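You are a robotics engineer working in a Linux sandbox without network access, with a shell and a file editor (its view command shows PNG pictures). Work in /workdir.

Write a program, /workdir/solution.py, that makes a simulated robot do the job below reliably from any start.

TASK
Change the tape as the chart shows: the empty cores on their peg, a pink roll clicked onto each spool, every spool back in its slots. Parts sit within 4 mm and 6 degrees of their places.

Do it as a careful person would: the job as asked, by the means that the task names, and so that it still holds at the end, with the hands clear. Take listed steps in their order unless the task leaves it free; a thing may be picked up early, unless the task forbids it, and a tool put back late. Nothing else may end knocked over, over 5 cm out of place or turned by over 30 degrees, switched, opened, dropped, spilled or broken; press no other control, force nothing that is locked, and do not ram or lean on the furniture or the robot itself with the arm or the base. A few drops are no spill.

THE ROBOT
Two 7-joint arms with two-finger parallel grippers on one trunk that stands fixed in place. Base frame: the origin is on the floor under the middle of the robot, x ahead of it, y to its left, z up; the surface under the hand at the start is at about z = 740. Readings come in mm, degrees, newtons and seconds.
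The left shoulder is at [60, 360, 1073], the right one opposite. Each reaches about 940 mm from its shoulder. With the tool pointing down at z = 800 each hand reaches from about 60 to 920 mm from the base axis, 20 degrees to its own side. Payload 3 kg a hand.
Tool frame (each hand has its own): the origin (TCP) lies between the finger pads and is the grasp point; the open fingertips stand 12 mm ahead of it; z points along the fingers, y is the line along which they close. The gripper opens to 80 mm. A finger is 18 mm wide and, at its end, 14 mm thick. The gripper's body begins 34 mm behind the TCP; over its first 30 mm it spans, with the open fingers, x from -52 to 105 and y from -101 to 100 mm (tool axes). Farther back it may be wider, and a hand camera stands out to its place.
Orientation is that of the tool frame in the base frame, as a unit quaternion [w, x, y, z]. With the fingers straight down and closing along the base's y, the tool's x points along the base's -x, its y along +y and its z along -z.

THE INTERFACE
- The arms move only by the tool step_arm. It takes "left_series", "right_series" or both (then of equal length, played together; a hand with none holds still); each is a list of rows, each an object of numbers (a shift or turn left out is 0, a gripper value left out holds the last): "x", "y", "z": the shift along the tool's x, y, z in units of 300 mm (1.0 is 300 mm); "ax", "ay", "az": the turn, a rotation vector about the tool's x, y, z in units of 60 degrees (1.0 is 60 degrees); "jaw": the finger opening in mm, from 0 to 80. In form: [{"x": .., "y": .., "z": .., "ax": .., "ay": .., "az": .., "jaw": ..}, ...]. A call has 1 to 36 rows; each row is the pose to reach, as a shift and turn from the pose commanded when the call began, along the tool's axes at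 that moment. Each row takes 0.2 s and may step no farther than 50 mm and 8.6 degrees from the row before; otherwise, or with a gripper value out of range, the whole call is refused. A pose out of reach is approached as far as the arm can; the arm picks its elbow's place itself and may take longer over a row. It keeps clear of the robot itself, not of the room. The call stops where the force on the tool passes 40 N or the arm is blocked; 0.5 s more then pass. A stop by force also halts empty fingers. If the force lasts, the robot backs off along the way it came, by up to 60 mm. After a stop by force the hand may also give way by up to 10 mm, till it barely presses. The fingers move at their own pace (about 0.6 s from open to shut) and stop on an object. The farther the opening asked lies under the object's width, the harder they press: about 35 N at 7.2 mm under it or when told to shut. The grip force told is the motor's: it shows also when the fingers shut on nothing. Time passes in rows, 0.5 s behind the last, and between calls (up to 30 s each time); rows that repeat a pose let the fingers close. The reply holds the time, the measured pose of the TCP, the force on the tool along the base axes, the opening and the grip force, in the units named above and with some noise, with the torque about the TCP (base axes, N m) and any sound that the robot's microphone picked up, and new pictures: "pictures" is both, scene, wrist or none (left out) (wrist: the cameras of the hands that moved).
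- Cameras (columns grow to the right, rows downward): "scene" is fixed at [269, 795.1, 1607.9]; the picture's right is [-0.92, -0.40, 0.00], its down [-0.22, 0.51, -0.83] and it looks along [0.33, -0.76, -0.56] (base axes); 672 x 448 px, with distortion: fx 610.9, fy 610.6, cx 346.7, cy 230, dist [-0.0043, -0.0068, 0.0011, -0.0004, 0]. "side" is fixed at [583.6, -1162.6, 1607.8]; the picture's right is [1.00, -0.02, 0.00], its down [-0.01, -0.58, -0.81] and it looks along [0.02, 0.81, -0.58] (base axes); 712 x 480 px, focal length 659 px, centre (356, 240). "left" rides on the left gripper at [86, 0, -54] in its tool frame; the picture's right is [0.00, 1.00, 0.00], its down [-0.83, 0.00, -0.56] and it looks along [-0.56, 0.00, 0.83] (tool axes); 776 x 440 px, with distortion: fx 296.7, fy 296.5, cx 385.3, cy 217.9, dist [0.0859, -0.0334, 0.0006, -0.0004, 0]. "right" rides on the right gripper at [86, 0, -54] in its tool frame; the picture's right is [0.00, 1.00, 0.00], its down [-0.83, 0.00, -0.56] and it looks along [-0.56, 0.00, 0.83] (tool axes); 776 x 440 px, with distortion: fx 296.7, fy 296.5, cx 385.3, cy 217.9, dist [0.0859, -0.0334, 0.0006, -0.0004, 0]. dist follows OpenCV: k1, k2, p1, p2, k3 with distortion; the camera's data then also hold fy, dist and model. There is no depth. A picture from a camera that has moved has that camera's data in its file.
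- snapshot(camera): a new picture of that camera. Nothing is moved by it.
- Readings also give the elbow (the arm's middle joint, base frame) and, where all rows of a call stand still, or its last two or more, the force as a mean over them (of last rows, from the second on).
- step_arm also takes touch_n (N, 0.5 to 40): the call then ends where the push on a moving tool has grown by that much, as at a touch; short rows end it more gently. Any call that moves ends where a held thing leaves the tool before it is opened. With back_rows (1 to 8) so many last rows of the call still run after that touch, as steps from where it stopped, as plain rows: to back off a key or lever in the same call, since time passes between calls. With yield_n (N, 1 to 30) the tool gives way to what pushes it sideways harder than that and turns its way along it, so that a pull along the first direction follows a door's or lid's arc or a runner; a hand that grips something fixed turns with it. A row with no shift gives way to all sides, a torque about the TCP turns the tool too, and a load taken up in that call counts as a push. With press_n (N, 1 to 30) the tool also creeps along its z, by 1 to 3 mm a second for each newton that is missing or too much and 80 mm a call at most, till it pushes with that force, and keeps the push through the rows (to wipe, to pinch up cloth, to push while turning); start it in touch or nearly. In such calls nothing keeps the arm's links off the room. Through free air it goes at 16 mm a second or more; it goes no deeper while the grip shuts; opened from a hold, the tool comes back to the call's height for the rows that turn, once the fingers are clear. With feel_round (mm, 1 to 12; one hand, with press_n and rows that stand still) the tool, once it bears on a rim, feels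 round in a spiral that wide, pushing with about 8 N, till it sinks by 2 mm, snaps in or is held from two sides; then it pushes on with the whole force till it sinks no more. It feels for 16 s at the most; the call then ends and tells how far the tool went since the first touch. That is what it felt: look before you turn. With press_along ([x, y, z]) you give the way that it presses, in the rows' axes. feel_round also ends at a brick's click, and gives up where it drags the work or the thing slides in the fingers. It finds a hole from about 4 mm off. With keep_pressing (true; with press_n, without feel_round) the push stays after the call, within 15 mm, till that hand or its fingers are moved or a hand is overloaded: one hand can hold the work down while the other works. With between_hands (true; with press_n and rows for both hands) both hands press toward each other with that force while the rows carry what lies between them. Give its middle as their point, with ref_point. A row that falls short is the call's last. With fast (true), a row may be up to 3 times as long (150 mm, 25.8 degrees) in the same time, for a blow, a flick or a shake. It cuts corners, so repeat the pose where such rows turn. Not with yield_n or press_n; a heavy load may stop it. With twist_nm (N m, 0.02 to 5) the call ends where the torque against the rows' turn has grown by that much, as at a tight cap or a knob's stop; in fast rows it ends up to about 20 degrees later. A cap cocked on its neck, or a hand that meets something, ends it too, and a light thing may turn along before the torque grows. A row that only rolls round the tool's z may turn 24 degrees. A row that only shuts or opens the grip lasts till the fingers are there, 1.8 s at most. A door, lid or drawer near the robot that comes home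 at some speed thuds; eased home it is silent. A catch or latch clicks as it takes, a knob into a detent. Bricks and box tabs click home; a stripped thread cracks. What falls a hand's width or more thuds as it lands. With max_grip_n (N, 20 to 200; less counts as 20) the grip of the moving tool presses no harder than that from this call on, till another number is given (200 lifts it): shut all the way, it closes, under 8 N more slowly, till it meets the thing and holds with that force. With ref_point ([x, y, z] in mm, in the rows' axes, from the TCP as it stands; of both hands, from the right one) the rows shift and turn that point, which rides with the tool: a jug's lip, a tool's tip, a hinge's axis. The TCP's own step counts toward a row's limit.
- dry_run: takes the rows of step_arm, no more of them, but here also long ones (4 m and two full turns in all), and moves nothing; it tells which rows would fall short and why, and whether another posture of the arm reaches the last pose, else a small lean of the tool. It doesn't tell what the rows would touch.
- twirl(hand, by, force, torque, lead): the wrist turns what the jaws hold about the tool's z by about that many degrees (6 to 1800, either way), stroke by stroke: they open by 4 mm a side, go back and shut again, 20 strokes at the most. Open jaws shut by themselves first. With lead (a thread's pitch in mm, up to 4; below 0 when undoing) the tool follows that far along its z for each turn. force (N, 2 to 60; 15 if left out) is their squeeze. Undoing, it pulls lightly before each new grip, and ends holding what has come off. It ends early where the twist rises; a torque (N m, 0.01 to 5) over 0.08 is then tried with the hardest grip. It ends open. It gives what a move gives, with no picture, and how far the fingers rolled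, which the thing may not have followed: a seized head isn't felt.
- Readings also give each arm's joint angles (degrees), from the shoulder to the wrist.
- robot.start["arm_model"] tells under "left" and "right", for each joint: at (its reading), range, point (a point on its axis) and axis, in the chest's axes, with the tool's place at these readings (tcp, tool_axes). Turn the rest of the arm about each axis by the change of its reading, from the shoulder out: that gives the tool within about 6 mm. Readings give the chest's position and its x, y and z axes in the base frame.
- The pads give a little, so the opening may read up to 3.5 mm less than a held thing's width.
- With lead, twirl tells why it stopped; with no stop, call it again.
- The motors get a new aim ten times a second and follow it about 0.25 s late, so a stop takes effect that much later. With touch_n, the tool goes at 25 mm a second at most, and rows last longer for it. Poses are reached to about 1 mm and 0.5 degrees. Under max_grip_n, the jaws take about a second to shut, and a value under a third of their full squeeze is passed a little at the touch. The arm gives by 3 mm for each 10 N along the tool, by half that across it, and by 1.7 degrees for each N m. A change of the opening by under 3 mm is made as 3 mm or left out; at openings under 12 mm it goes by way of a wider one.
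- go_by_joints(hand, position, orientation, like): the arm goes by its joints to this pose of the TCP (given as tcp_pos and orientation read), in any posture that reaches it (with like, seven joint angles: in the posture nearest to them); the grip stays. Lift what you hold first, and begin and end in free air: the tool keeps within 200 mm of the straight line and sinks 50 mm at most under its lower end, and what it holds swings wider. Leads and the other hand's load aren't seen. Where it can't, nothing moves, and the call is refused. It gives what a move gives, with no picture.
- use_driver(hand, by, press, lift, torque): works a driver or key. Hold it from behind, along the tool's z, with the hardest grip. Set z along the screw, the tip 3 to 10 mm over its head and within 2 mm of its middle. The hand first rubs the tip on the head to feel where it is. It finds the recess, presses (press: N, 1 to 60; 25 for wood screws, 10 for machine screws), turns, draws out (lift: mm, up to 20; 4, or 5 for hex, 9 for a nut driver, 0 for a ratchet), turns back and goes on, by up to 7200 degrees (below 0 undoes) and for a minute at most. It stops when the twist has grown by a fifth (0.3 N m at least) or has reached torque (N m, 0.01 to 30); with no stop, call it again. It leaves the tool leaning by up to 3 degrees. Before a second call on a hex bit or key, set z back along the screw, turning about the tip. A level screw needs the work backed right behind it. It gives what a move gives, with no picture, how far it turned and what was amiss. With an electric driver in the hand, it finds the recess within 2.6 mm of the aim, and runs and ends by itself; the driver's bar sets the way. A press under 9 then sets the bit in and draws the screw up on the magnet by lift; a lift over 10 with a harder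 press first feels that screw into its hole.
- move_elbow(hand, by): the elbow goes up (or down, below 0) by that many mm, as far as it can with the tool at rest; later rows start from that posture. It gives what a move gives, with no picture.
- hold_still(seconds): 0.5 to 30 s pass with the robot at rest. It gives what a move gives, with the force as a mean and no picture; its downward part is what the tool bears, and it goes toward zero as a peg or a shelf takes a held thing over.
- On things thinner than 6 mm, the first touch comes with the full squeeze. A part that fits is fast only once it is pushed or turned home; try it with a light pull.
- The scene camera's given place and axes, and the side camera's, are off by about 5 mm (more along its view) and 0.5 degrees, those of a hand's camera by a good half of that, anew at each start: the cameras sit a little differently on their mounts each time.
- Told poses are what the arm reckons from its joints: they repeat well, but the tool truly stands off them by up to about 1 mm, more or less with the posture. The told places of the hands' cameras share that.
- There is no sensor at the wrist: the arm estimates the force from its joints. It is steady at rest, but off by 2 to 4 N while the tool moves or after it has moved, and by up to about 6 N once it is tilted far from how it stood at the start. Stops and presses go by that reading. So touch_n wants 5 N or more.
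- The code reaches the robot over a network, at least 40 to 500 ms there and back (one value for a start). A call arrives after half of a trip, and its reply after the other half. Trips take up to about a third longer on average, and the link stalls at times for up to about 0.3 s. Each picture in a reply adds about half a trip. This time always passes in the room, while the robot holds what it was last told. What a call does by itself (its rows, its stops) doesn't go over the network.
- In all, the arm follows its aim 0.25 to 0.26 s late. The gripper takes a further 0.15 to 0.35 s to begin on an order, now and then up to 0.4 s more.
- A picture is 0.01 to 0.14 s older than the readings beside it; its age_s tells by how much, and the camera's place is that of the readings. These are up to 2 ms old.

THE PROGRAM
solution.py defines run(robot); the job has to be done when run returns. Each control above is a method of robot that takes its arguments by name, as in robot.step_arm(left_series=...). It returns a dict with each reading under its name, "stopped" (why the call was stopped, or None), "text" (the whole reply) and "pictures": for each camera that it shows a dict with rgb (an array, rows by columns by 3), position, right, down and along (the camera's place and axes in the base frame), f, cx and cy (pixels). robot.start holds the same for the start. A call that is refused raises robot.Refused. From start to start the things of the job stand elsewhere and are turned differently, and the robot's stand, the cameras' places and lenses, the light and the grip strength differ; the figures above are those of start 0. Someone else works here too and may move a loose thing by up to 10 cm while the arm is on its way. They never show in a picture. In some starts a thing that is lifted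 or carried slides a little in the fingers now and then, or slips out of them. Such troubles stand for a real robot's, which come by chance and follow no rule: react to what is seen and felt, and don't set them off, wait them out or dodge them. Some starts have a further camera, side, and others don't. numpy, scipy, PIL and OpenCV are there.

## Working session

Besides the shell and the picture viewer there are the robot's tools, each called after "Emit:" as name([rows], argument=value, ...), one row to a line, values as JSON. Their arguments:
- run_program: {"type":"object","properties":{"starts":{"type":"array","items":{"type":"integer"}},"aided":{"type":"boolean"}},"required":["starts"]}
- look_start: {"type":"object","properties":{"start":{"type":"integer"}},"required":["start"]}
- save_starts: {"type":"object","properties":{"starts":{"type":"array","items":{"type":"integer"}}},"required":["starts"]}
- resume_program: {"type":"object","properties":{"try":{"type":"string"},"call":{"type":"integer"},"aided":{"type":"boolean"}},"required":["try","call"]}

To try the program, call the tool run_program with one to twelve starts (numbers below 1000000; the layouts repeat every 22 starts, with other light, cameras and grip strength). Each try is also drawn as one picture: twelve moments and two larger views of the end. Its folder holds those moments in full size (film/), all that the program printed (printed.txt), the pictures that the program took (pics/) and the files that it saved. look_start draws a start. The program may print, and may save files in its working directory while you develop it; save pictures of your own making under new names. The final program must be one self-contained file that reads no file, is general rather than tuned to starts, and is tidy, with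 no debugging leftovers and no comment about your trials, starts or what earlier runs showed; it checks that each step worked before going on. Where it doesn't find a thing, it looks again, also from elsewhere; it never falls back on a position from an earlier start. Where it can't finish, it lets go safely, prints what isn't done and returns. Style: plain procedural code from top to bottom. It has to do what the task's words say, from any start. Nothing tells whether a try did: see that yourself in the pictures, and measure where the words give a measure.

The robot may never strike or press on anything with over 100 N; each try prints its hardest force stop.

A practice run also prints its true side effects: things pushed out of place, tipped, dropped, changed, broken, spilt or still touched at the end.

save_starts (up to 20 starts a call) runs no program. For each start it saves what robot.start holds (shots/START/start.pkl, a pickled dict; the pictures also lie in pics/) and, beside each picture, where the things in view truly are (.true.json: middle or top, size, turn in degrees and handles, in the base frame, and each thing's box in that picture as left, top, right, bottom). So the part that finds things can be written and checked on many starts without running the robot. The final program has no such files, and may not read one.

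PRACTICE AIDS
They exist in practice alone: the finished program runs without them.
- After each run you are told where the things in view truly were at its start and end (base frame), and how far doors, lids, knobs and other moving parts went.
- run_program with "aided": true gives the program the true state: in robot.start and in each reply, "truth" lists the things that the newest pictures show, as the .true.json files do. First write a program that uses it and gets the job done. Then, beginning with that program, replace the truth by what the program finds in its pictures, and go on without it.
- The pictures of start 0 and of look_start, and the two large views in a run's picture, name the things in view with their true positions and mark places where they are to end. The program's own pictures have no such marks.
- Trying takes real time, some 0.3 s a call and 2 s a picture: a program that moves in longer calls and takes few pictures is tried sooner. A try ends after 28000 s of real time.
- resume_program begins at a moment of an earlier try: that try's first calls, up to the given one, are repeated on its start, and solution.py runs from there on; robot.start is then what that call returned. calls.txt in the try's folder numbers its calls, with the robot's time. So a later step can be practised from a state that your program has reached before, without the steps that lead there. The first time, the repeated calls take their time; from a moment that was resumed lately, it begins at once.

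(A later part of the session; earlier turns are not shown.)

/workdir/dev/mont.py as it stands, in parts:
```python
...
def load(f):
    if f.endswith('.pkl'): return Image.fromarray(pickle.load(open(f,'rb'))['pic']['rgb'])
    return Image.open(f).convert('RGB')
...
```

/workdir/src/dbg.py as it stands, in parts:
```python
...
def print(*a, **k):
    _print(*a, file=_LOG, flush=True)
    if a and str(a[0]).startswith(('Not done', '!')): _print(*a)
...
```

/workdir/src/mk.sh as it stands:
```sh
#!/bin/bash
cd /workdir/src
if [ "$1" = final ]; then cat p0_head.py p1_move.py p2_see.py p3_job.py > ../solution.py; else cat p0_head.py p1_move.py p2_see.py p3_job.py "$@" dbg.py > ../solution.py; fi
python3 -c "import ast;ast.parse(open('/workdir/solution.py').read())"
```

```bash
cd /workdir; ls runs | tail -30; cat dev/vt.py; cat dev/t7.py; cat dev/summ.py
```

```text
008_start0
009_start0
010_start0
010_start3
011_start0
012_start1
013_start2
013_start4
013_start5
013_start6
013_start7
013_start8
014_start10
014_start4
014_start6
014_start7
014_start8
014_start9
015_start8
016_start11
016_start6
016_start7
017_start11
017_start12
017_start13
017_start14
017_start15
017_start16
017_start6
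017_start7
import pickle,time,glob,json,sys
exec(open('/workdir/src/p0_head.py').read()+open('/workdir/src/p2_see.py').read())
np.set_printoptions(precision=2,suppress=True,linewidth=170)
CR=np.array([[0,-.8271,-.562],[1,0,0],[0,-.562,.8271]]); CP=np.array([86.,0,-54])
def calib(pic,w):
    v=make_view(pic,CP,CR); o=pads_outline(w)
    c,R,s=fit_shape(v,lambda e:o,np.zeros(3),np.eye(3),vec(10,9,10),vec(.15,.15,.15))
    return (CP-c)@R,R.T@CR,s
def tool(S,h):
    w,x,y,z=S[h+'_orientation']; return np.array(S[h+'_tcp_pos']),Rotation.from_quat([x,y,z,w]).as_matrix()
MM={}
def mount(s,h):
    if (s,h) not in MM:
        st=pickle.load(open(f'/workdir/shots/{s}/start.pkl','rb')); MM[s,h]=calib(st['pictures'][h],st[h+'_gripper_width'])
    return MM[s,h]
TT={}
def tint(run,h):
    if (run,h) not in TT:
        f=glob.glob(f'/workdir/runs/{run}/v00[12]_{h[0]}.pkl')
        d=pickle.load(open(f[0],'rb')); m=calib(d['pic'],80); TT[run,h]=finger_tint(make_view(d['pic'],m[0],m[1]),np.zeros(3),np.eye(3),80)
    return TT[run,h]
def LV(run,name):
    d=pickle.load(open(f'/workdir/runs/{run}/{name}.pkl','rb')); h='left' if name.endswith('l') else 'right'
    m=d['mount'] if 'mount' in d else mount(int(run.split('start')[1]),h); t,R=tool(d['S'],h); v=make_view(d['pic'],t+R@m[0],R@m[1],tint(run,h)); v['t'],v['R'],v['S']=t,R,d['S']; return v
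def SV(s,h):
    st=pickle.load(open(f'/workdir/shots/{s}/start.pkl','rb')); m=mount(s,h); t,R=tool(st,h); v=make_view(st['pictures'][h],t+R@m[0],R@m[1]); return make_view(st['pictures'][h],t+R@m[0],R@m[1],finger_tint(v,t,R,80))
def draw(v,shape,c,R,s=2,g=.6,crop=None,extra=None):
    im=cv2.resize((255*(np.clip(v['rgb'],0,255)/255.)**g).astype(np.uint8),None,fx=s,fy=s,interpolation=cv2.INTER_CUBIC)
    _,px,n=place_outline(v,shape,c,R); o,f=nearest_edges(v,px,n,2)
    for u,oo,ff in zip(px,o,f): cv2.circle(im,tuple(int(q) for q in (u+.5)*s-.5),1,(0,255,0) if ff and abs(oo)<1 else (255,0,0),-1)
    if extra is not None:
        for u in project(v,extra): cv2.circle(im,tuple(int(q) for q in (u+.5)*s-.5),1,(0,255,255),-1)
    if crop:
        m=((px.min(0)+px.max(0))/2*s).astype(int); im=np.pad(im,((crop,crop),(crop,crop),(0,0)))[m[1]+crop//2:m[1]+crop//2+crop,m[0]+crop//2:m[0]+crop//2+crop]
    return im
def show(ims,cols=2,out='/tmp/m.png'):
    while len(ims)%cols: ims.append(ims[0]*0)
    cv2.imwrite(out,np.vstack([np.hstack(ims[i:i+cols]) for i in range(0,len(ims),cols)])[...,::-1])
def tr(v,kind,p):
    L=[vec(*t['centre']) for t in v['S'].get('truth',[]) if kind in t['name']]
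    return min(L,key=lambda q:np.linalg.norm(q-p)) if L else p*np.nan
from vt import *
ims=[]
def rect(v,c,z,h=60,s=5):
    x,y=np.meshgrid(np.arange(-h-20,h,1/s),np.arange(-40,40,1/s),indexing='ij'); P=np.stack([c[0]+x,c[1]+y,0*x+z],-1)
    im=(255*(np.clip(sample(v['rgb'],project(v,P)),0,255)/255)**.8).astype(np.uint8).copy()
    for k in range(-h-20,h,10): im[int((k+h+20)*s),::4]=(0,0,255) if k else (255,0,0)
    for k in range(-40,40,10): im[::4,int((k+40)*s)]=(0,0,255) if k else (255,0,0)
    return im
for run,name,y in (('017_start7','v005_r',-78),('017_start6','v005_r',-78),('017_start7','v023_r',-78),('017_start7','v024_r',-78)):
    v=LV(run,name); print(v['position']); ims.append(rect(v,vec(708,y,0),836))
show(ims,4)
import sys,re,glob
for d in sys.argv[1:]:
    L=open(d+('/log.txt' if glob.glob(d+'/log.txt') else '/printed.txt')).read().split('\n')
    print('==',d,[l for l in L if l.startswith('Not done')], 'snaps',sum('snap' in l for l in L))
    for i,l in enumerate(L):
        if 'left the tool' in l or 'thud' in l or ('heard' in l and 'snap' not in l) or ('stopped' in l and 'put_back' not in l): print('   ',l[:190])
        m=re.search(r'fit (\S+) .*moved \[(.*?)\].*sup (\S+)(?: err \[(.*?)\])?',l)
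        if m:
            mv=[float(x) for x in m[2].split()]; who=next(k for k in L[i::-1] if k.startswith('#'))
            if 'three' in m[1] or 'pick_roll' in who or 'calibrate' in who: continue
            er=[float(x) for x in (m[4] or '0').split()]
            if max(map(abs,mv))>4.5 or float(m[3])<0.58 or max(map(abs,er))>2.2: print('   ',who[:60],'|',l.strip()[:150])
```

```bash
cd /workdir; for d in runs/01[5-7]*; do echo "== $d"; grep -h "fit three_cores_shape\|fit seated_shape" $d/log.txt | cut -c1-150; done 2>/dev/null | head -150
```

```text
== runs/015_start8
== runs/016_start11
      fit three_cores_shape [707.9   0.4 825.8] moved [ 8.8 -2.6  0.8] lean [4. 0.] sup 0.79 err [-0.1  0.4  0.8]
      fit three_cores_shape [707.9   0.4 825.8] moved [8.8 1.4 0.8] lean [-4.  0.] sup 0.79 err [-0.1  0.4  0.8]
      fit three_cores_shape [700.9   0.  823. ] moved [ 1.9 -3.  -2. ] lean [0.7 0. ] sup 0.36 err [-7.1  0.  -2. ]
      fit seated_shape [707.8 -77.4 825.8] moved [-0.   0.2  0. ] lean [0. 0.] sup 0.99 err [-0.2  0.6  0.8]
      fit seated_shape [708.1   0.5 825.8] moved [ 0.3  0.1 -0. ] lean [0. 0.] sup 0.97 err [-0.9  0.5  0.8]
== runs/016_start6
      fit three_cores_shape [708.1   0.5 825.2] moved [10.5  0.9  0.2] lean [-3.9  0. ] sup 0.71 err [0.1 0.5 0.2]
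      fit three_cores_shape [708.1   0.5 825.2] moved [6.5 0.9 0.2] lean [4.1 0. ] sup 0.71 err [0.1 0.5 0.2]
      fit three_cores_shape [700.5  -0.8 823.6] moved [ 2.9 -0.4 -1.4] lean [-1.7  0. ] sup 0.35 err [-7.5 -0.8 -1.4]
      fit seated_shape [708.1 -77.5 825.2] moved [-0.1  0.  -0. ] lean [-0.  0.] sup 0.93 err [0.1 0.5 0.2]
== runs/016_start7
      fit three_cores_shape [711.5   0.5 830. ] moved [14.2 -2.3  5. ] lean [3.6 0. ] sup 0.56 err [3.5 0.5 5. ]
      fit three_cores_shape [707.7   0.7 824.9] moved [10.4 -2.1 -0.1] lean [-4.  0.] sup 0.73 err [-0.3  0.7 -0.1]
      fit three_cores_shape [707.7   0.7 824.8] moved [10.4 -2.1 -0.2] lean [8. 0.] sup 0.74 err [-0.3  0.7 -0.2]
      fit seated_shape [708.1 -77.6 824.8] moved [ 0.4 -0.3  0. ] lean [0. 0.] sup 0.97 err [ 0.1  0.4 -0.2]
== runs/017_start11
      fit three_cores_shape [707.9   0.  826.2] moved [9.6 0.7 1.2] lean [4. 0.] sup 0.77 err [-0.1  0.   1.2]
      fit three_cores_shape [708.    0.  826.1] moved [9.6 0.7 1.1] lean [-4.  0.] sup 0.77 err [-0.   0.   1.1]
      fit three_cores_shape [701.   -0.4 823.2] moved [ 2.7  0.2 -1.8] lean [0.6 0. ] sup 0.38 err [-7.  -0.4 -1.8]
      fit seated_shape [707.7 -77.5 826.2] moved [-0.2  0.5  0. ] lean [0. 0.] sup 0.97 err [-0.3  0.5  1.2]
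      fit seated_shape [707.9   0.2 826.1] moved [-0.   0.2 -0. ] lean [0. 0.] sup 0.96 err [-1.1  0.2  1.1]
      fit seated_shape [708.3  78.6 826.2] moved [0.3 0.5 0. ] lean [0. 0.] sup 0.95 err [-0.7  0.6  1.2]
== runs/017_start12
      fit three_cores_shape [708.1   0.2 824.8] moved [ 8.5 -0.7 -0.2] lean [4. 0.] sup 0.79 err [ 0.1  0.2 -0.2]
      fit three_cores_shape [708.1   0.2 824.8] moved [ 8.5 -0.7 -0.2] lean [-4.  0.] sup 0.79 err [ 0.1  0.2 -0.2]
      fit three_cores_shape [708.1   0.2 824.8] moved [ 8.5 -0.7 -0.2] lean [8. 0.] sup 0.79 err [ 0.1  0.2 -0.2]
      fit seated_shape [711.3 -77.8 824.8] moved [ 3.3 -0.1  0. ] lean [-0.  0.] sup 0.78 err [ 3.3  0.2 -0.2]
      fit seated_shape [708.6   0.1 824.8] moved [ 0.5 -0.1 -0. ] lean [-0.  0.] sup 0.88 err [-0.4  0.1 -0.2]
      fit seated_shape [709.   78.  824.8] moved [ 0.9 -0.2  0. ] lean [-0.  0.] sup 0.92 err [-0.   0.  -0.2]
      fit seated_shape [708.5  77.2 824.8] moved [ 0.4 -1.  -0. ] lean [-0.  0.] sup 0.93 err [-0.5 -0.8 -0.2]
      fit seated_shape [708.3  74.6 824.8] moved [ 0.2 -3.6 -0. ] lean [-0.  0.] sup 0.96 err [-0.7 -2.4 -0.2]
== runs/017_start13
      fit three_cores_shape [707.9  -0.4 825.2] moved [ 6.2 -1.8  0.2] lean [4.1 0. ] sup 0.80 err [-0.1 -0.4  0.2]
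      fit three_cores_shape [707.9  -0.4 825.2] moved [ 6.2 -1.7  0.2] lean [-3.9  0. ] sup 0.80 err [-0.1 -0.4  0.2]
      fit three_cores_shape [707.9  -0.4 825.2] moved [ 6.2 -1.7  0.2] lean [-7.8  0. ] sup 0.81 err [-0.1 -0.4  0.2]
      fit seated_shape [707.8 -78.2 825.2] moved [-0.3  0.1  0. ] lean [-0.  0.] sup 0.97 err [-0.2 -0.2  0.2]
      fit seated_shape [708.1  -0.4 825.2] moved [ 0.1 -0.1  0. ] lean [-0.  0.] sup 0.99 err [ 0.1 -0.4  0.2]
      fit seated_shape [708.3  77.7 825.2] moved [0.5 0.1 0. ] lean [-0.  0.] sup 0.96 err [-0.7 -0.3  0.2]
== runs/017_start14
      fit three_cores_shape [708.9  -0.3 825.5] moved [8.9 0.5 0.5] lean [3.9 0. ] sup 0.79 err [ 0.9 -0.3  0.5]
      fit three_cores_shape [708.9  -0.3 825.5] moved [8.9 0.5 0.5] lean [-4.1  0. ] sup 0.79 err [ 0.9 -0.3  0.5]
      fit three_cores_shape [702.4  -0.6 823.5] moved [ 2.3  0.1 -1.5] lean [0.8 0. ] sup 0.37 err [-5.6 -0.6 -1.5]
      fit seated_shape [708.9 -78.1 825.5] moved [ 0.1  0.2 -0. ] lean [-0.  0.] sup 0.96 err [ 0.9 -0.1  0.5]
      fit seated_shape [709.4  -0.1 825.5] moved [ 0.4  0.2 -0. ] lean [-0.  0.] sup 0.97 err [ 0.4 -0.1  0.5]
      fit seated_shape [708.9  78.  825.5] moved [-0.1  0.3  0. ] lean [-0.  0.] sup 0.96 err [-0.1 -0.   0.5]
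== runs/017_start15
      fit three_cores_shape [707.3  -0.2 824.1] moved [ 8.9 -2.6 -0.9] lean [3.9 0. ] sup 0.71 err [-0.7 -0.2 -0.9]
      fit three_cores_shape [707.3  -0.2 824.1] moved [ 8.9  1.4 -0.9] lean [-4.1  0. ] sup 0.71 err [-0.7 -0.2 -0.9]
      fit three_cores_shape [700.2  -0.2 823.1] moved [ 1.8 -2.6 -1.9] lean [1.1 0. ] sup 0.36 err [-7.8 -0.2 -1.9]
      fit seated_shape [707.3 -78.  824.2] moved [0.1 0.3 0. ] lean [-0.  0.] sup 0.99 err [-0.7  0.  -0.8]
      fit seated_shape [707.4   0.1 824.1] moved [0.1 0.4 0. ] lean [-0.  0.] sup 0.93 err [-0.6  0.1 -0.9]
      fit seated_shape [708.   78.4 824.2] moved [0.5 0.6 0. ] lean [-0.  0.] sup 0.95 err [-1.   0.4 -0.8]
      fit seated_shape [707.7  77.6 824.1] moved [ 0.2 -0.2  0. ] lean [-0.  0.] sup 0.76 err [-0.3 -1.4 -0.9]
== runs/017_start16
      fit three_cores_shape [709.  -52.3 825. ] moved [ 7.2 -0.1 -0. ] lean [3.3 0. ] sup 0.77 err [ 1.  -2.3 -0. ]
      fit three_cores_shape [709.  -52.2 825. ] moved [ 7.2 -0.1 -0. ] lean [-4.6  0. ] sup 0.76 err [ 1.  -2.2 -0. ]
      fit three_cores_shape [702.1 -52.  823.6] moved [ 0.2  0.2 -1.4] lean [0.3 0. ] sup 0.33 err [-5.9 -2.  -1.4]
      fit seated_shape [ 709.1 -129.4  825. ] moved [1.  0.8 0. ] lean [0. 0.] sup 0.92 err [ 1.1 -1.4  0. ]
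      fit seated_shape [709.3 -51.7 825. ] moved [ 0.3  0.5 -0. ] lean [0. 0.] sup 0.92 err [ 0.3 -1.7 -0. ]
      fit seated_shape [712.6  26.9 825. ] moved [2.6 1.2 0. ] lean [0. 0.] sup 0.73 err [ 3.6 -1.1 -0. ]
      fit seated_shape [709.   27.7 825. ] moved [-0.9  2.  -0. ] lean [0. 0.] sup 0.95 err [ 1.  -1.3 -0. ]
== runs/017_start6
      fit three_cores_shape [708.1   0.4 825.3] moved [6.8 0.7 0.3] lean [4.1 0. ] sup 0.74 err [0.1 0.4 0.3]
      fit three_cores_shape [708.1   0.4 825.3] moved [6.8 0.7 0.3] lean [-3.9  0. ] sup 0.73 err [0.1 0.4 0.3]
      fit three_cores_shape [700.4  -1.  824.1] moved [ 3.1 -0.7 -0.9] lean [-1.8  0. ] sup 0.37 err [-7.6 -1.  -0.9]
      fit seated_shape [708.1 -77.6 825.3] moved [-0.2  0.   0. ] lean [-0.  0.] sup 0.93 err [0.1 0.4 0.3]
      fit seated_shape [708.6   0.5 825.3] moved [0.5 0.1 0. ] lean [-0.  0.] sup 0.84 err [-0.4  0.5  0.3]
      fit seated_shape [708.7  78.5 825.3] moved [0.7 0.1 0. ] lean [-0.  0.] sup 0.89 err [-0.3  0.5  0.3]
      fit seated_shape [708.1  78.3 825.3] moved [ 0.2 -0.1  0. ] lean [-0.  0.] sup 0.86 err [0.1 0.3 0.3]
== runs/017_start7
      fit three_cores_shape [711.8   0.4 829.8] moved [13.7 -2.7  4.8] lean [3.6 0. ] sup 0.56 err [3.8 0.4 4.8]
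      fit three_cores_shape [707.9   0.6 824.9] moved [ 9.8 -2.4 -0.1] lean [-4.  0.] sup 0.75 err [-0.1  0.6 -0.1]
      fit three_cores_shape [707.9   0.7 824.9] moved [ 9.8 -2.4 -0.1] lean [7.9 0. ] sup 0.74 err [-0.1  0.7 -0.1]
      fit seated_shape [707.7 -77.6 824.9] moved [-0.2 -0.3  0. ] lean [0. 0.] sup 0.93 err [-0.3  0.4 -0.1]
      fit seated_shape [708.5   0.6 824.9] moved [ 0.6 -0.1  0. ] lean [0. 0.] sup 0.88 err [-0.5  0.6 -0.1]
      fit seated_shape [708.5  78.4 824.9] moved [ 0.5 -0.2  0. ] lean [0. 0.] sup 0.86 err [-0.5  0.4 -0.1]
```

```bash
cd /workdir; for d in runs/017_start12 runs/017_start16 runs/017_start6; do echo "== $d"; grep -h "put_back" $d/log.txt | sed 's/ q \[[^]]*\]//' | cut -c1-200 | head -60; done
```

```text
== runs/017_start12
#92 172 r put_back/move [711.1 -77.6 949.4] F [-0.5, 0.9, 0.7] w 25.8 
#93 173 look v026_r put_back/loaded_spool_in_right/look spool [711, -79, 909] t90 | roll [711, -79, 909] t90 
#94 174 r put_back/carry/move [711.1 -77.5 930.2] F [0.1, 0.7, -2.4] w 25.8 
#95 177 r put_back/carry/move [710.7 -77.2 888.4] F [0.6, 0.1, 1.9] w 25.8 
#96 180 r put_back/carry/move [709.4 -76.6 864.9] F [-3.9, 1.3, 2.0] w 25.8 ["stopped in row 10 (right hand): the force on the tool changed by as much as was asked; the commanded pose now lies on the 
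#97 182 r put_back/grip [710.5 -76.9 864.5] F [0.6, 0.5, 0.7] w 47.7 
#98 184 r put_back/shift_by/move [709.8 -76.8 949.8] F [0.2, 1.8, -0.7] w 47.7 
#99 185 look v027_r put_back/look spool [709, 78, 825] t90 | core [709, 78, 824] t90 | spool [709, 0, 825] t90 | core [709, 0, 824] t90 | spool [709, -77, 825] t90 | roll [709, -77, 825] t90 | dispens
#176 328 r put_back/move [708.2   0.2 949.5] F [0.1, 0.5, -0.1] w 25.9 
#177 329 look v046_r put_back/loaded_spool_in_right/look spool [708, -1, 910] t91 | roll [708, -1, 910] t91 
#178 331 r put_back/carry/move [706.9  -0.8 928. ] F [0.4, 0.4, -0.1] w 25.9 
#179 334 r put_back/carry/move [707.    0.1 886.4] F [0.7, -1.0, 1.1] w 25.9 
#180 336 r put_back/carry/move [707.6  -0.6 864.4] F [0.6, -0.3, 1.4] w 25.9 ["stopped in row 10 (right hand): the force on the tool changed by as much as was asked; the commanded pose now lies on the
#181 338 r put_back/grip [707.6  -0.6 864.4] F [0.2, -0.4, 1.2] w 47.9 
#182 340 r put_back/shift_by/move [706.7  -0.3 949.4] F [1.8, 1.2, -1.8] w 47.9 
#183 341 look v047_r put_back/look spool [708, -2, 825] t90 | roll [708, -2, 825] t90 
#285 524 r put_back/move [708.   75.2 949.9] F [0.5, -1.1, -0.3] w 25.9 
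#286 526 look v071_r put_back/loaded_spool_in_right/look spool [709, 74, 910] t90 | roll [709, 74, 910] t90 
#287 528 r put_back/carry/move [707.3  76.4 930.2] F [0.5, 0.4, -0.7] w 25.9 
#288 530 r put_back/carry/move [707.6  75.8 888. ] F [1.1, -1.2, 1.0] w 25.9 
#289 533 r put_back/carry/move [707.3  75.9 880.7] F [0.5, -0.2, 0.3] w 25.9 ["stopped in row 6 (right hand): the force on the tool changed by as much as was asked; the commanded pose now lies on the 
#290 534 r put_back/carry/move [707.2  75.1 928.4] F [0.7, 0.3, -0.9] w 25.9 
#291 536 look v072_r put_back/loaded_spool_in_right/look spool [708, 74, 889] t90 | roll [708, 74, 889] t90 
#292 538 r put_back/carry/move [708.3  74.2 929.2] F [0.6, 0.8, -1.3] w 25.9 
#293 539 r put_back/carry/move [708.2  74.4 929.1] F [1.4, 0.1, -0.5] w 25.8 ["stopped in row 2 (right hand): the force on the tool changed by as much as was asked; the commanded pose now lies on the 
#294 540 r put_back/carry/move [708.8  74.4 929.2] F [0.3, -0.2, 0.2] w 25.8 
#295 542 look v073_r put_back/loaded_spool_in_right/look spool [709, 73, 889] t90 | roll [709, 73, 889] t90 
#296 544 r put_back/carry/move [706.5  75.3 928.9] F [2.1, -0.2, -0.2] w 25.8 
#297 546 r put_back/carry/move [706.5  75.5 928.3] F [1.6, 0.8, -0.9] w 25.8 ["stopped in row 2 (right hand): the force on the tool changed by as much as was asked; the commanded pose now lies on the 
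#298 547 r put_back/carry/move [705.9  74.2 928.9] F [1.4, 0.7, 0.0] w 25.8 
#299 548 look v074_r put_back/loaded_spool_in_right/look spool [706, 73, 889] t90 | roll [706, 73, 889] t90 
#300 549 r put_back/carry/move [707.3  76.9 928.7] F [0.9, -1.2, 0.3] w 25.8 
#301 552 r put_back/carry/move [707.8  77.5 887.3] F [0.1, 0.9, 1.6] w 25.8 
#302 554 r put_back/carry/move [707.2  77.7 879.8] F [-1.3, 0.3, -0.6] w 25.8 ["stopped in row 6 (right hand): the force on the tool changed by as much as was asked; the commanded pose now lies on the
#303 556 r put_back/carry/move [708.3  76.2 928.4] F [-0.2, -0.2, -0.7] w 25.8 
#304 557 look v075_r put_back/loaded_spool_in_right/look roll [708, 75, 889] t90 
#305 559 r put_back/carry/move [707.5  72.7 929. ] F [1.3, 1.6, -0.1] w 25.8 
#306 560 r put_back/carry/move [707.8  72.7 928.7] F [1.5, 0.4, -0.3] w 25.8 ["stopped in row 2 (right hand): the force on the tool changed by as much as was asked; the commanded pose now lies on the 
#307 561 r put_back/carry/move [707.8  72.7 928.7] F [1.1, 0.2, -0.1] w 25.8 
#308 562 look v076_r put_back/loaded_spool_in_right/look spool [708, 71, 889] t90 | roll [708, 71, 889] t90 
#309 564 r put_back/carry/move [710.2  75.2 929.3] F [0.1, -0.4, -0.2] w 25.8 
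#310 565 r put_back/carry/move [710.1  75.4 929.3] F [0.7, -0.4, -0.3] w 25.8 ["stopped in row 2 (right hand): the force on the tool changed by as much as was asked; the commanded pose now lies on the
#311 567 r put_back/carry/move [710.9  74.6 929.4] F [0.0, -0.2, 0.5] w 25.8 
#312 568 look v077_r put_back/loaded_spool_in_right/look spool [711, 73, 890] t90 | roll [711, 73, 890] t90 
#313 569 r put_back/carry/move [704.8  74.6 928.8] F [2.5, -0.2, -0.4] w 25.8 
#314 571 r put_back/carry/move [704.7  75.2 927.8] F [2.3, 0.0, -0.1] w 25.8 ["stopped in row 2 (right hand): the force on the tool changed by as much as was asked; the commanded pose now lies on the 
#315 572 r put_back/carry/move [704.4  74.9 928.3] F [2.3, -0.3, -0.6] w 25.8 
    put_back(seat)
  File "solution.py", line 826, in put_back
== runs/017_start16
#85 162 r put_back/move [ 709.4 -129.7  949.1] F [-1.2, -0.2, -0.8] w 25.9 
#86 163 look v023_r put_back/loaded_spool_in_right/look spool [709, -129, 909] t90 | roll [709, -129, 909] t90 
#87 165 r put_back/carry/move [ 708.3 -128.9  929.1] F [-1.0, -0.7, -1.7] w 25.9 
#88 168 r put_back/carry/move [ 708.4 -128.4  888.6] F [-2.9, 0.3, -0.3] w 25.9 
#89 171 r put_back/carry/move [ 708.7 -128.4  864.6] F [-1.4, -2.0, 0.9] w 25.9 ["stopped in row 11 (right hand): the force on the tool changed by as much as was asked; the commanded pose now lies on 
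#90 172 r put_back/grip [ 708.4 -129.2  864.7] F [-0.8, -1.1, 0.3] w 47.7 
#91 175 r put_back/shift_by/move [ 708.1 -128.6  949.7] F [1.4, -1.3, -1.9] w 47.7 
#92 176 look v024_r put_back/look spool [709, 28, 825] t90 | core [709, 28, 824] t90 | spool [709, -50, 825] t90 | core [709, -50, 824] t90 | spool [709, -128, 825] t90 | roll [709, -128, 825] t90 
#180 343 r put_back/move [709.2 -51.9 949.8] F [0.2, -0.9, -1.7] w 25.9 
#181 344 look v046_r put_back/loaded_spool_in_right/look spool [708, -52, 910] t90 | roll [708, -52, 910] t90 
#182 346 r put_back/carry/move [708.6 -50.7 929.5] F [-1.2, -2.3, -1.2] w 25.9 
#183 348 r put_back/carry/move [708.2 -50.8 887.4] F [0.8, -1.0, -0.1] w 25.9 
#184 351 r put_back/carry/move [708.7 -51.  864.8] F [-1.5, -0.2, 0.4] w 25.9 ["stopped in row 9 (right hand): the force on the tool changed by as much as was asked; the commanded pose now lies on the
#185 352 r put_back/grip [708.7 -51.  864.8] F [-1.7, -0.2, 0.3] w 47.7 
#186 355 r put_back/shift_by/move [709.  -52.  949.8] F [-2.0, -0.7, -1.3] w 47.7 
#187 356 look v047_r put_back/look spool [709, -51, 825] t90 | roll [709, -51, 825] t90 
#271 508 r put_back/move [708.4  28.3 949.4] F [-1.2, -1.4, -1.2] w 25.9 
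#272 509 look v067_r put_back/loaded_spool_in_right/look spool [708, 28, 910] t90 | roll [708, 28, 910] t90 
#273 511 r put_back/carry/move [707.2  27.6 929.8] F [-1.6, -1.4, 1.3] w 25.9 
#274 513 r put_back/carry/move [708.1  27.8 889. ] F [-0.6, -0.5, 1.8] w 25.5 
#275 516 r put_back/carry/move [708.7  27.8 868.4] F [-1.7, -2.1, 2.2] w 25.5 ["stopped in row 11 (right hand): the force on the tool changed by as much as was asked; the commanded pose now lies on th
#276 519 r put_back/carry/move [707.1  27.1 928.8] F [-1.6, -1.9, -0.5] w 25.5 
#277 520 look v068_r put_back/loaded_spool_in_right/look spool [707, 27, 885] t89 | spool [708, -51, 825] t90 | roll [708, -51, 825] t90 | roll [707, 27, 885] t89 | dispenser [676, 12, 797] t0 
#278 522 r put_back/carry/move [709.1  28.6 932.5] F [-0.5, -1.9, -1.1] w 25.5 
#279 524 r put_back/carry/move [709.2  28.2 892.1] F [-1.4, -2.7, 2.1] w 25.5 
#280 527 r put_back/carry/move [708.7  28.3 868.5] F [-0.7, -0.9, -0.4] w 25.5 ["stopped in row 10 (right hand): the force on the tool changed by as much as was asked; the commanded pose now lies on t
#281 528 r put_back/grip [708.7  28.3 868.5] F [-0.7, -0.9, -0.4] w 47.7 
#282 530 r put_back/shift_by/move [709.9  29.3 953.2] F [2.0, -1.5, -1.3] w 47.7 
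#283 532 look v069_r put_back/look roll [709, 28, 825] t90 
== runs/017_start6
#85 123 r put_back/move [708.2 -77.3 951. ] F [-0.6, -0.2, 1.4] w 25.7 
#86 124 look v023_r put_back/loaded_spool_in_right/look spool [708, -79, 909] t90 | roll [708, -79, 909] t90 
#87 125 r put_back/carry/move [707.5 -76.7 930.8] F [-1.4, 1.2, -0.2] w 25.7 
#88 127 r put_back/carry/move [707.3 -77.8 889.4] F [-0.8, 1.3, 0.6] w 25.7 
#89 130 r put_back/carry/move [708.2 -77.1 866.1] F [0.6, -0.1, -0.6] w 25.7 ["stopped in row 10 (right hand): the force on the tool changed by as much as was asked; the commanded pose now lies on the
#90 131 r put_back/grip [707.  -76.9 866.1] F [0.4, 0.4, -0.2] w 48.0 
#91 133 r put_back/shift_by/move [707.3 -77.  950.6] F [-0.4, 0.1, -0.4] w 48.0 
#92 134 look v024_r put_back/look spool [707, -79, 825] t90 | roll [707, -79, 825] t90 | dispenser [676, 62, 797] t0 
#181 261 r put_back/move [708.3   0.9 950.7] F [-0.2, 1.6, -0.3] w 25.7 
#182 262 look v046_r put_back/loaded_spool_in_right/look spool [709, -1, 909] t90 | roll [709, -1, 909] t90 
#183 263 r put_back/carry/move [707.9   0.5 931.7] F [-1.3, 0.4, 1.5] w 25.7 
#184 265 r put_back/carry/move [708.3   0.5 889.6] F [-1.6, 0.4, -1.4] w 25.7 
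#185 268 r put_back/carry/move [708.2   0.1 866.2] F [-0.8, 1.7, -1.9] w 25.7 ["stopped in row 10 (right hand): the force on the tool changed by as much as was asked; the commanded pose now lies on th
#186 269 r put_back/grip [708.1   0.1 866.2] F [-1.5, 2.0, -0.7] w 48.0 
#187 271 r put_back/shift_by/move [707.5  -0.4 950.7] F [2.2, -0.9, -2.6] w 48.0 
#188 272 look v047_r put_back/look spool [708, -1, 825] t90 | roll [708, -1, 825] t90 
#272 393 r put_back/move [708.2  77.5 951.5] F [-1.5, 0.8, -0.6] w 25.7 
#273 394 look v067_r put_back/loaded_spool_in_right/look spool [707, 78, 909] t90 | roll [707, 78, 909] t90 
#274 395 r put_back/carry/move [707.2  79.5 931.6] F [0.7, 0.2, 0.2] w 25.7 
#275 398 r put_back/carry/move [707.6  79.1 890. ] F [-0.7, -1.1, -0.1] w 25.7 
#276 400 r put_back/carry/move [708.1  78.4 866.2] F [1.2, 2.1, 0.2] w 25.7 ["stopped in row 10 (right hand): the force on the tool changed by as much as was asked; the commanded pose now lies on the 
#277 402 r put_back/grip [708.1  78.4 866.2] F [1.2, 2.1, 0.1] w 48.0 
#278 403 r put_back/shift_by/move [707.4  78.5 950.5] F [0.7, 0.5, -1.5] w 48.0 
#279 404 look v068_r put_back/look spool [707, 77, 825] t90 | roll [707, 77, 825] t90 
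```

```bash
cd /workdir; ls shots | head -30 | tr '\n' ' '; python3 -c "
import json,glob
f=glob.glob('shots/0/**/*scene*.true.json',recursive=True)[0]
d=json.load(open(f))
for t in (d if isinstance(d,list) else d.get('things',d)): print({k:v for k,v in t.items() if k!='box'})
"; cat dev/res.py; cat dev/v.py
```

```text
0 1 10 11 12 13 14 15 16 17 18 19 2 20 21 22 23 3 4 5 6 7 8 9 {'name': 'tape spool', 'centre': [708.0, 78.0, 825.0], 'size': [80.0, 80.0, 43.0], 'yaw': 155.0, 'tilt': 90, 'foot_top_z': [785.0, 865.0]}
{'name': 'empty core', 'centre': [708.0, 78.0, 824.0], 'size': [83.0, 83.0, 24.0], 'yaw': 108.0, 'tilt': 90, 'foot_top_z': [783.0, 866.0]}
{'name': 'tape spool', 'centre': [708.0, 0.0, 825.0], 'size': [80.0, 80.0, 43.0], 'yaw': 155.0, 'tilt': 90, 'foot_top_z': [785.0, 865.0]}
{'name': 'empty core', 'centre': [708.0, 0.0, 824.0], 'size': [83.0, 83.0, 24.0], 'yaw': 108.0, 'tilt': 90, 'foot_top_z': [783.0, 866.0]}
{'name': 'tape spool', 'centre': [708.0, -78.0, 825.0], 'size': [80.0, 80.0, 43.0], 'yaw': 156.0, 'tilt': 90, 'foot_top_z': [785.0, 865.0]}
{'name': 'empty core', 'centre': [708.0, -78.0, 824.0], 'size': [83.0, 83.0, 24.0], 'yaw': 108.0, 'tilt': 90, 'foot_top_z': [783.0, 866.0]}
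{'name': 'pink tape roll', 'centre': [607.0, -237.0, 752.0], 'size': [104.0, 104.0, 24.0], 'yaw': -7.0, 'tilt': 0, 'foot_top_z': [740.0, 764.0]}
{'name': 'pink tape roll', 'centre': [764.0, -230.0, 752.0], 'size': [104.0, 104.0, 24.0], 'yaw': 43.0, 'tilt': 0, 'foot_top_z': [740.0, 764.0]}
{'name': 'pink tape roll', 'centre': [589.0, -372.0, 752.0], 'size': [104.0, 104.0, 24.0], 'yaw': 175.0, 'tilt': 0, 'foot_top_z': [740.0, 764.0]}
{'name': 'wide tape dispenser', 'centre': [676.0, 61.0, 797.0], 'size': [387.0, 236.0, 113.0], 'yaw': -90.0, 'tilt': 0, 'foot_top_z': [740.0, 853.0]}
{'name': 'coupler ring', 'centre': [656.0, 360.0, 748.0], 'size': [34.0, 34.0, 17.0], 'yaw': -90.0, 'tilt': 0, 'foot_top_z': [740.0, 757.0]}
{'name': 'bucket lid', 'centre': [753.0, -706.0, 1038.0], 'size': [286.0, 286.0, 43.0], 'yaw': 0.0, 'tilt': 0, 'foot_top_z': [1016.0, 1059.0], 'handles': [[753.0, -706.0, 1054.0]]}
{'name': 'coupler ring', 'centre': [656.0, 420.0, 748.0], 'size': [34.0, 34.0, 17.0], 'yaw': -90.0, 'tilt': 0, 'foot_top_z': [740.0, 757.0]}
# usage: res.py run 'python statements'  -> builds solution.py that resumes with that run's calibration
from vt import *
import os
run=sys.argv[1]; D=f'/workdir/runs/{run}'
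M={h:pickle.load(open(sorted(glob.glob(f'{D}/v*_{h[0]}.pkl'))[-1],'rb')) for h in HANDS}
last=pickle.load(open(sorted(glob.glob(f'{D}/v*.pkl'))[-1],'rb'))
if 'state' in last: st=last['state']; o,b,T=st['origin'],st['bench'],st['tint']
else:
    f=max([f for f in pickle.load(open(D+'/fits.pkl','rb')) if f['shape']=='three_cores_shape'],key=lambda f:f['r'][2]); o,b=f['r'][0],f['r'][1]@UPRIGHT.T; T={h:tint(run,h) for h in HANDS}
A=lambda a:'np.array(%r)'%np.asarray(a).tolist()
s='\ndef run(robot):\n    state.update(robot=robot, reply=robot.start, aim={}, origin=%s, bench=%s,\n        mount={%s}, tint={%s})\n'%(A(o),A(b),','.join('%r:(%s,%s)'%(h,A(M[h]['mount'][0]),A(M[h]['mount'][1])) for h in HANDS),','.join('%r:%s'%(h,A(T[h])) for h in HANDS))
s+='    for h in HANDS: state["aim"][h]=pose(h)\n'+''.join('    '+l+'\n' for l in sys.argv[2].split('\n'))
open('/tmp/res_part.py','w').write(s); os.system('/workdir/src/mk.sh /tmp/res_part.py')
import sys; sys.path.insert(0,'/workdir/dev')
from vt import *
run=sys.argv[1]; ims=[]
for n in sys.argv[2:]:
    r=run
    if '/' in n: r,n=n.split('/')
    d=pickle.load(open(f'/workdir/runs/{r}/{n}.pkl','rb')); ims.append((255*(np.asarray(d['pic']['rgb'])/255.)**.75).astype(np.uint8))
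show(ims,2)
```

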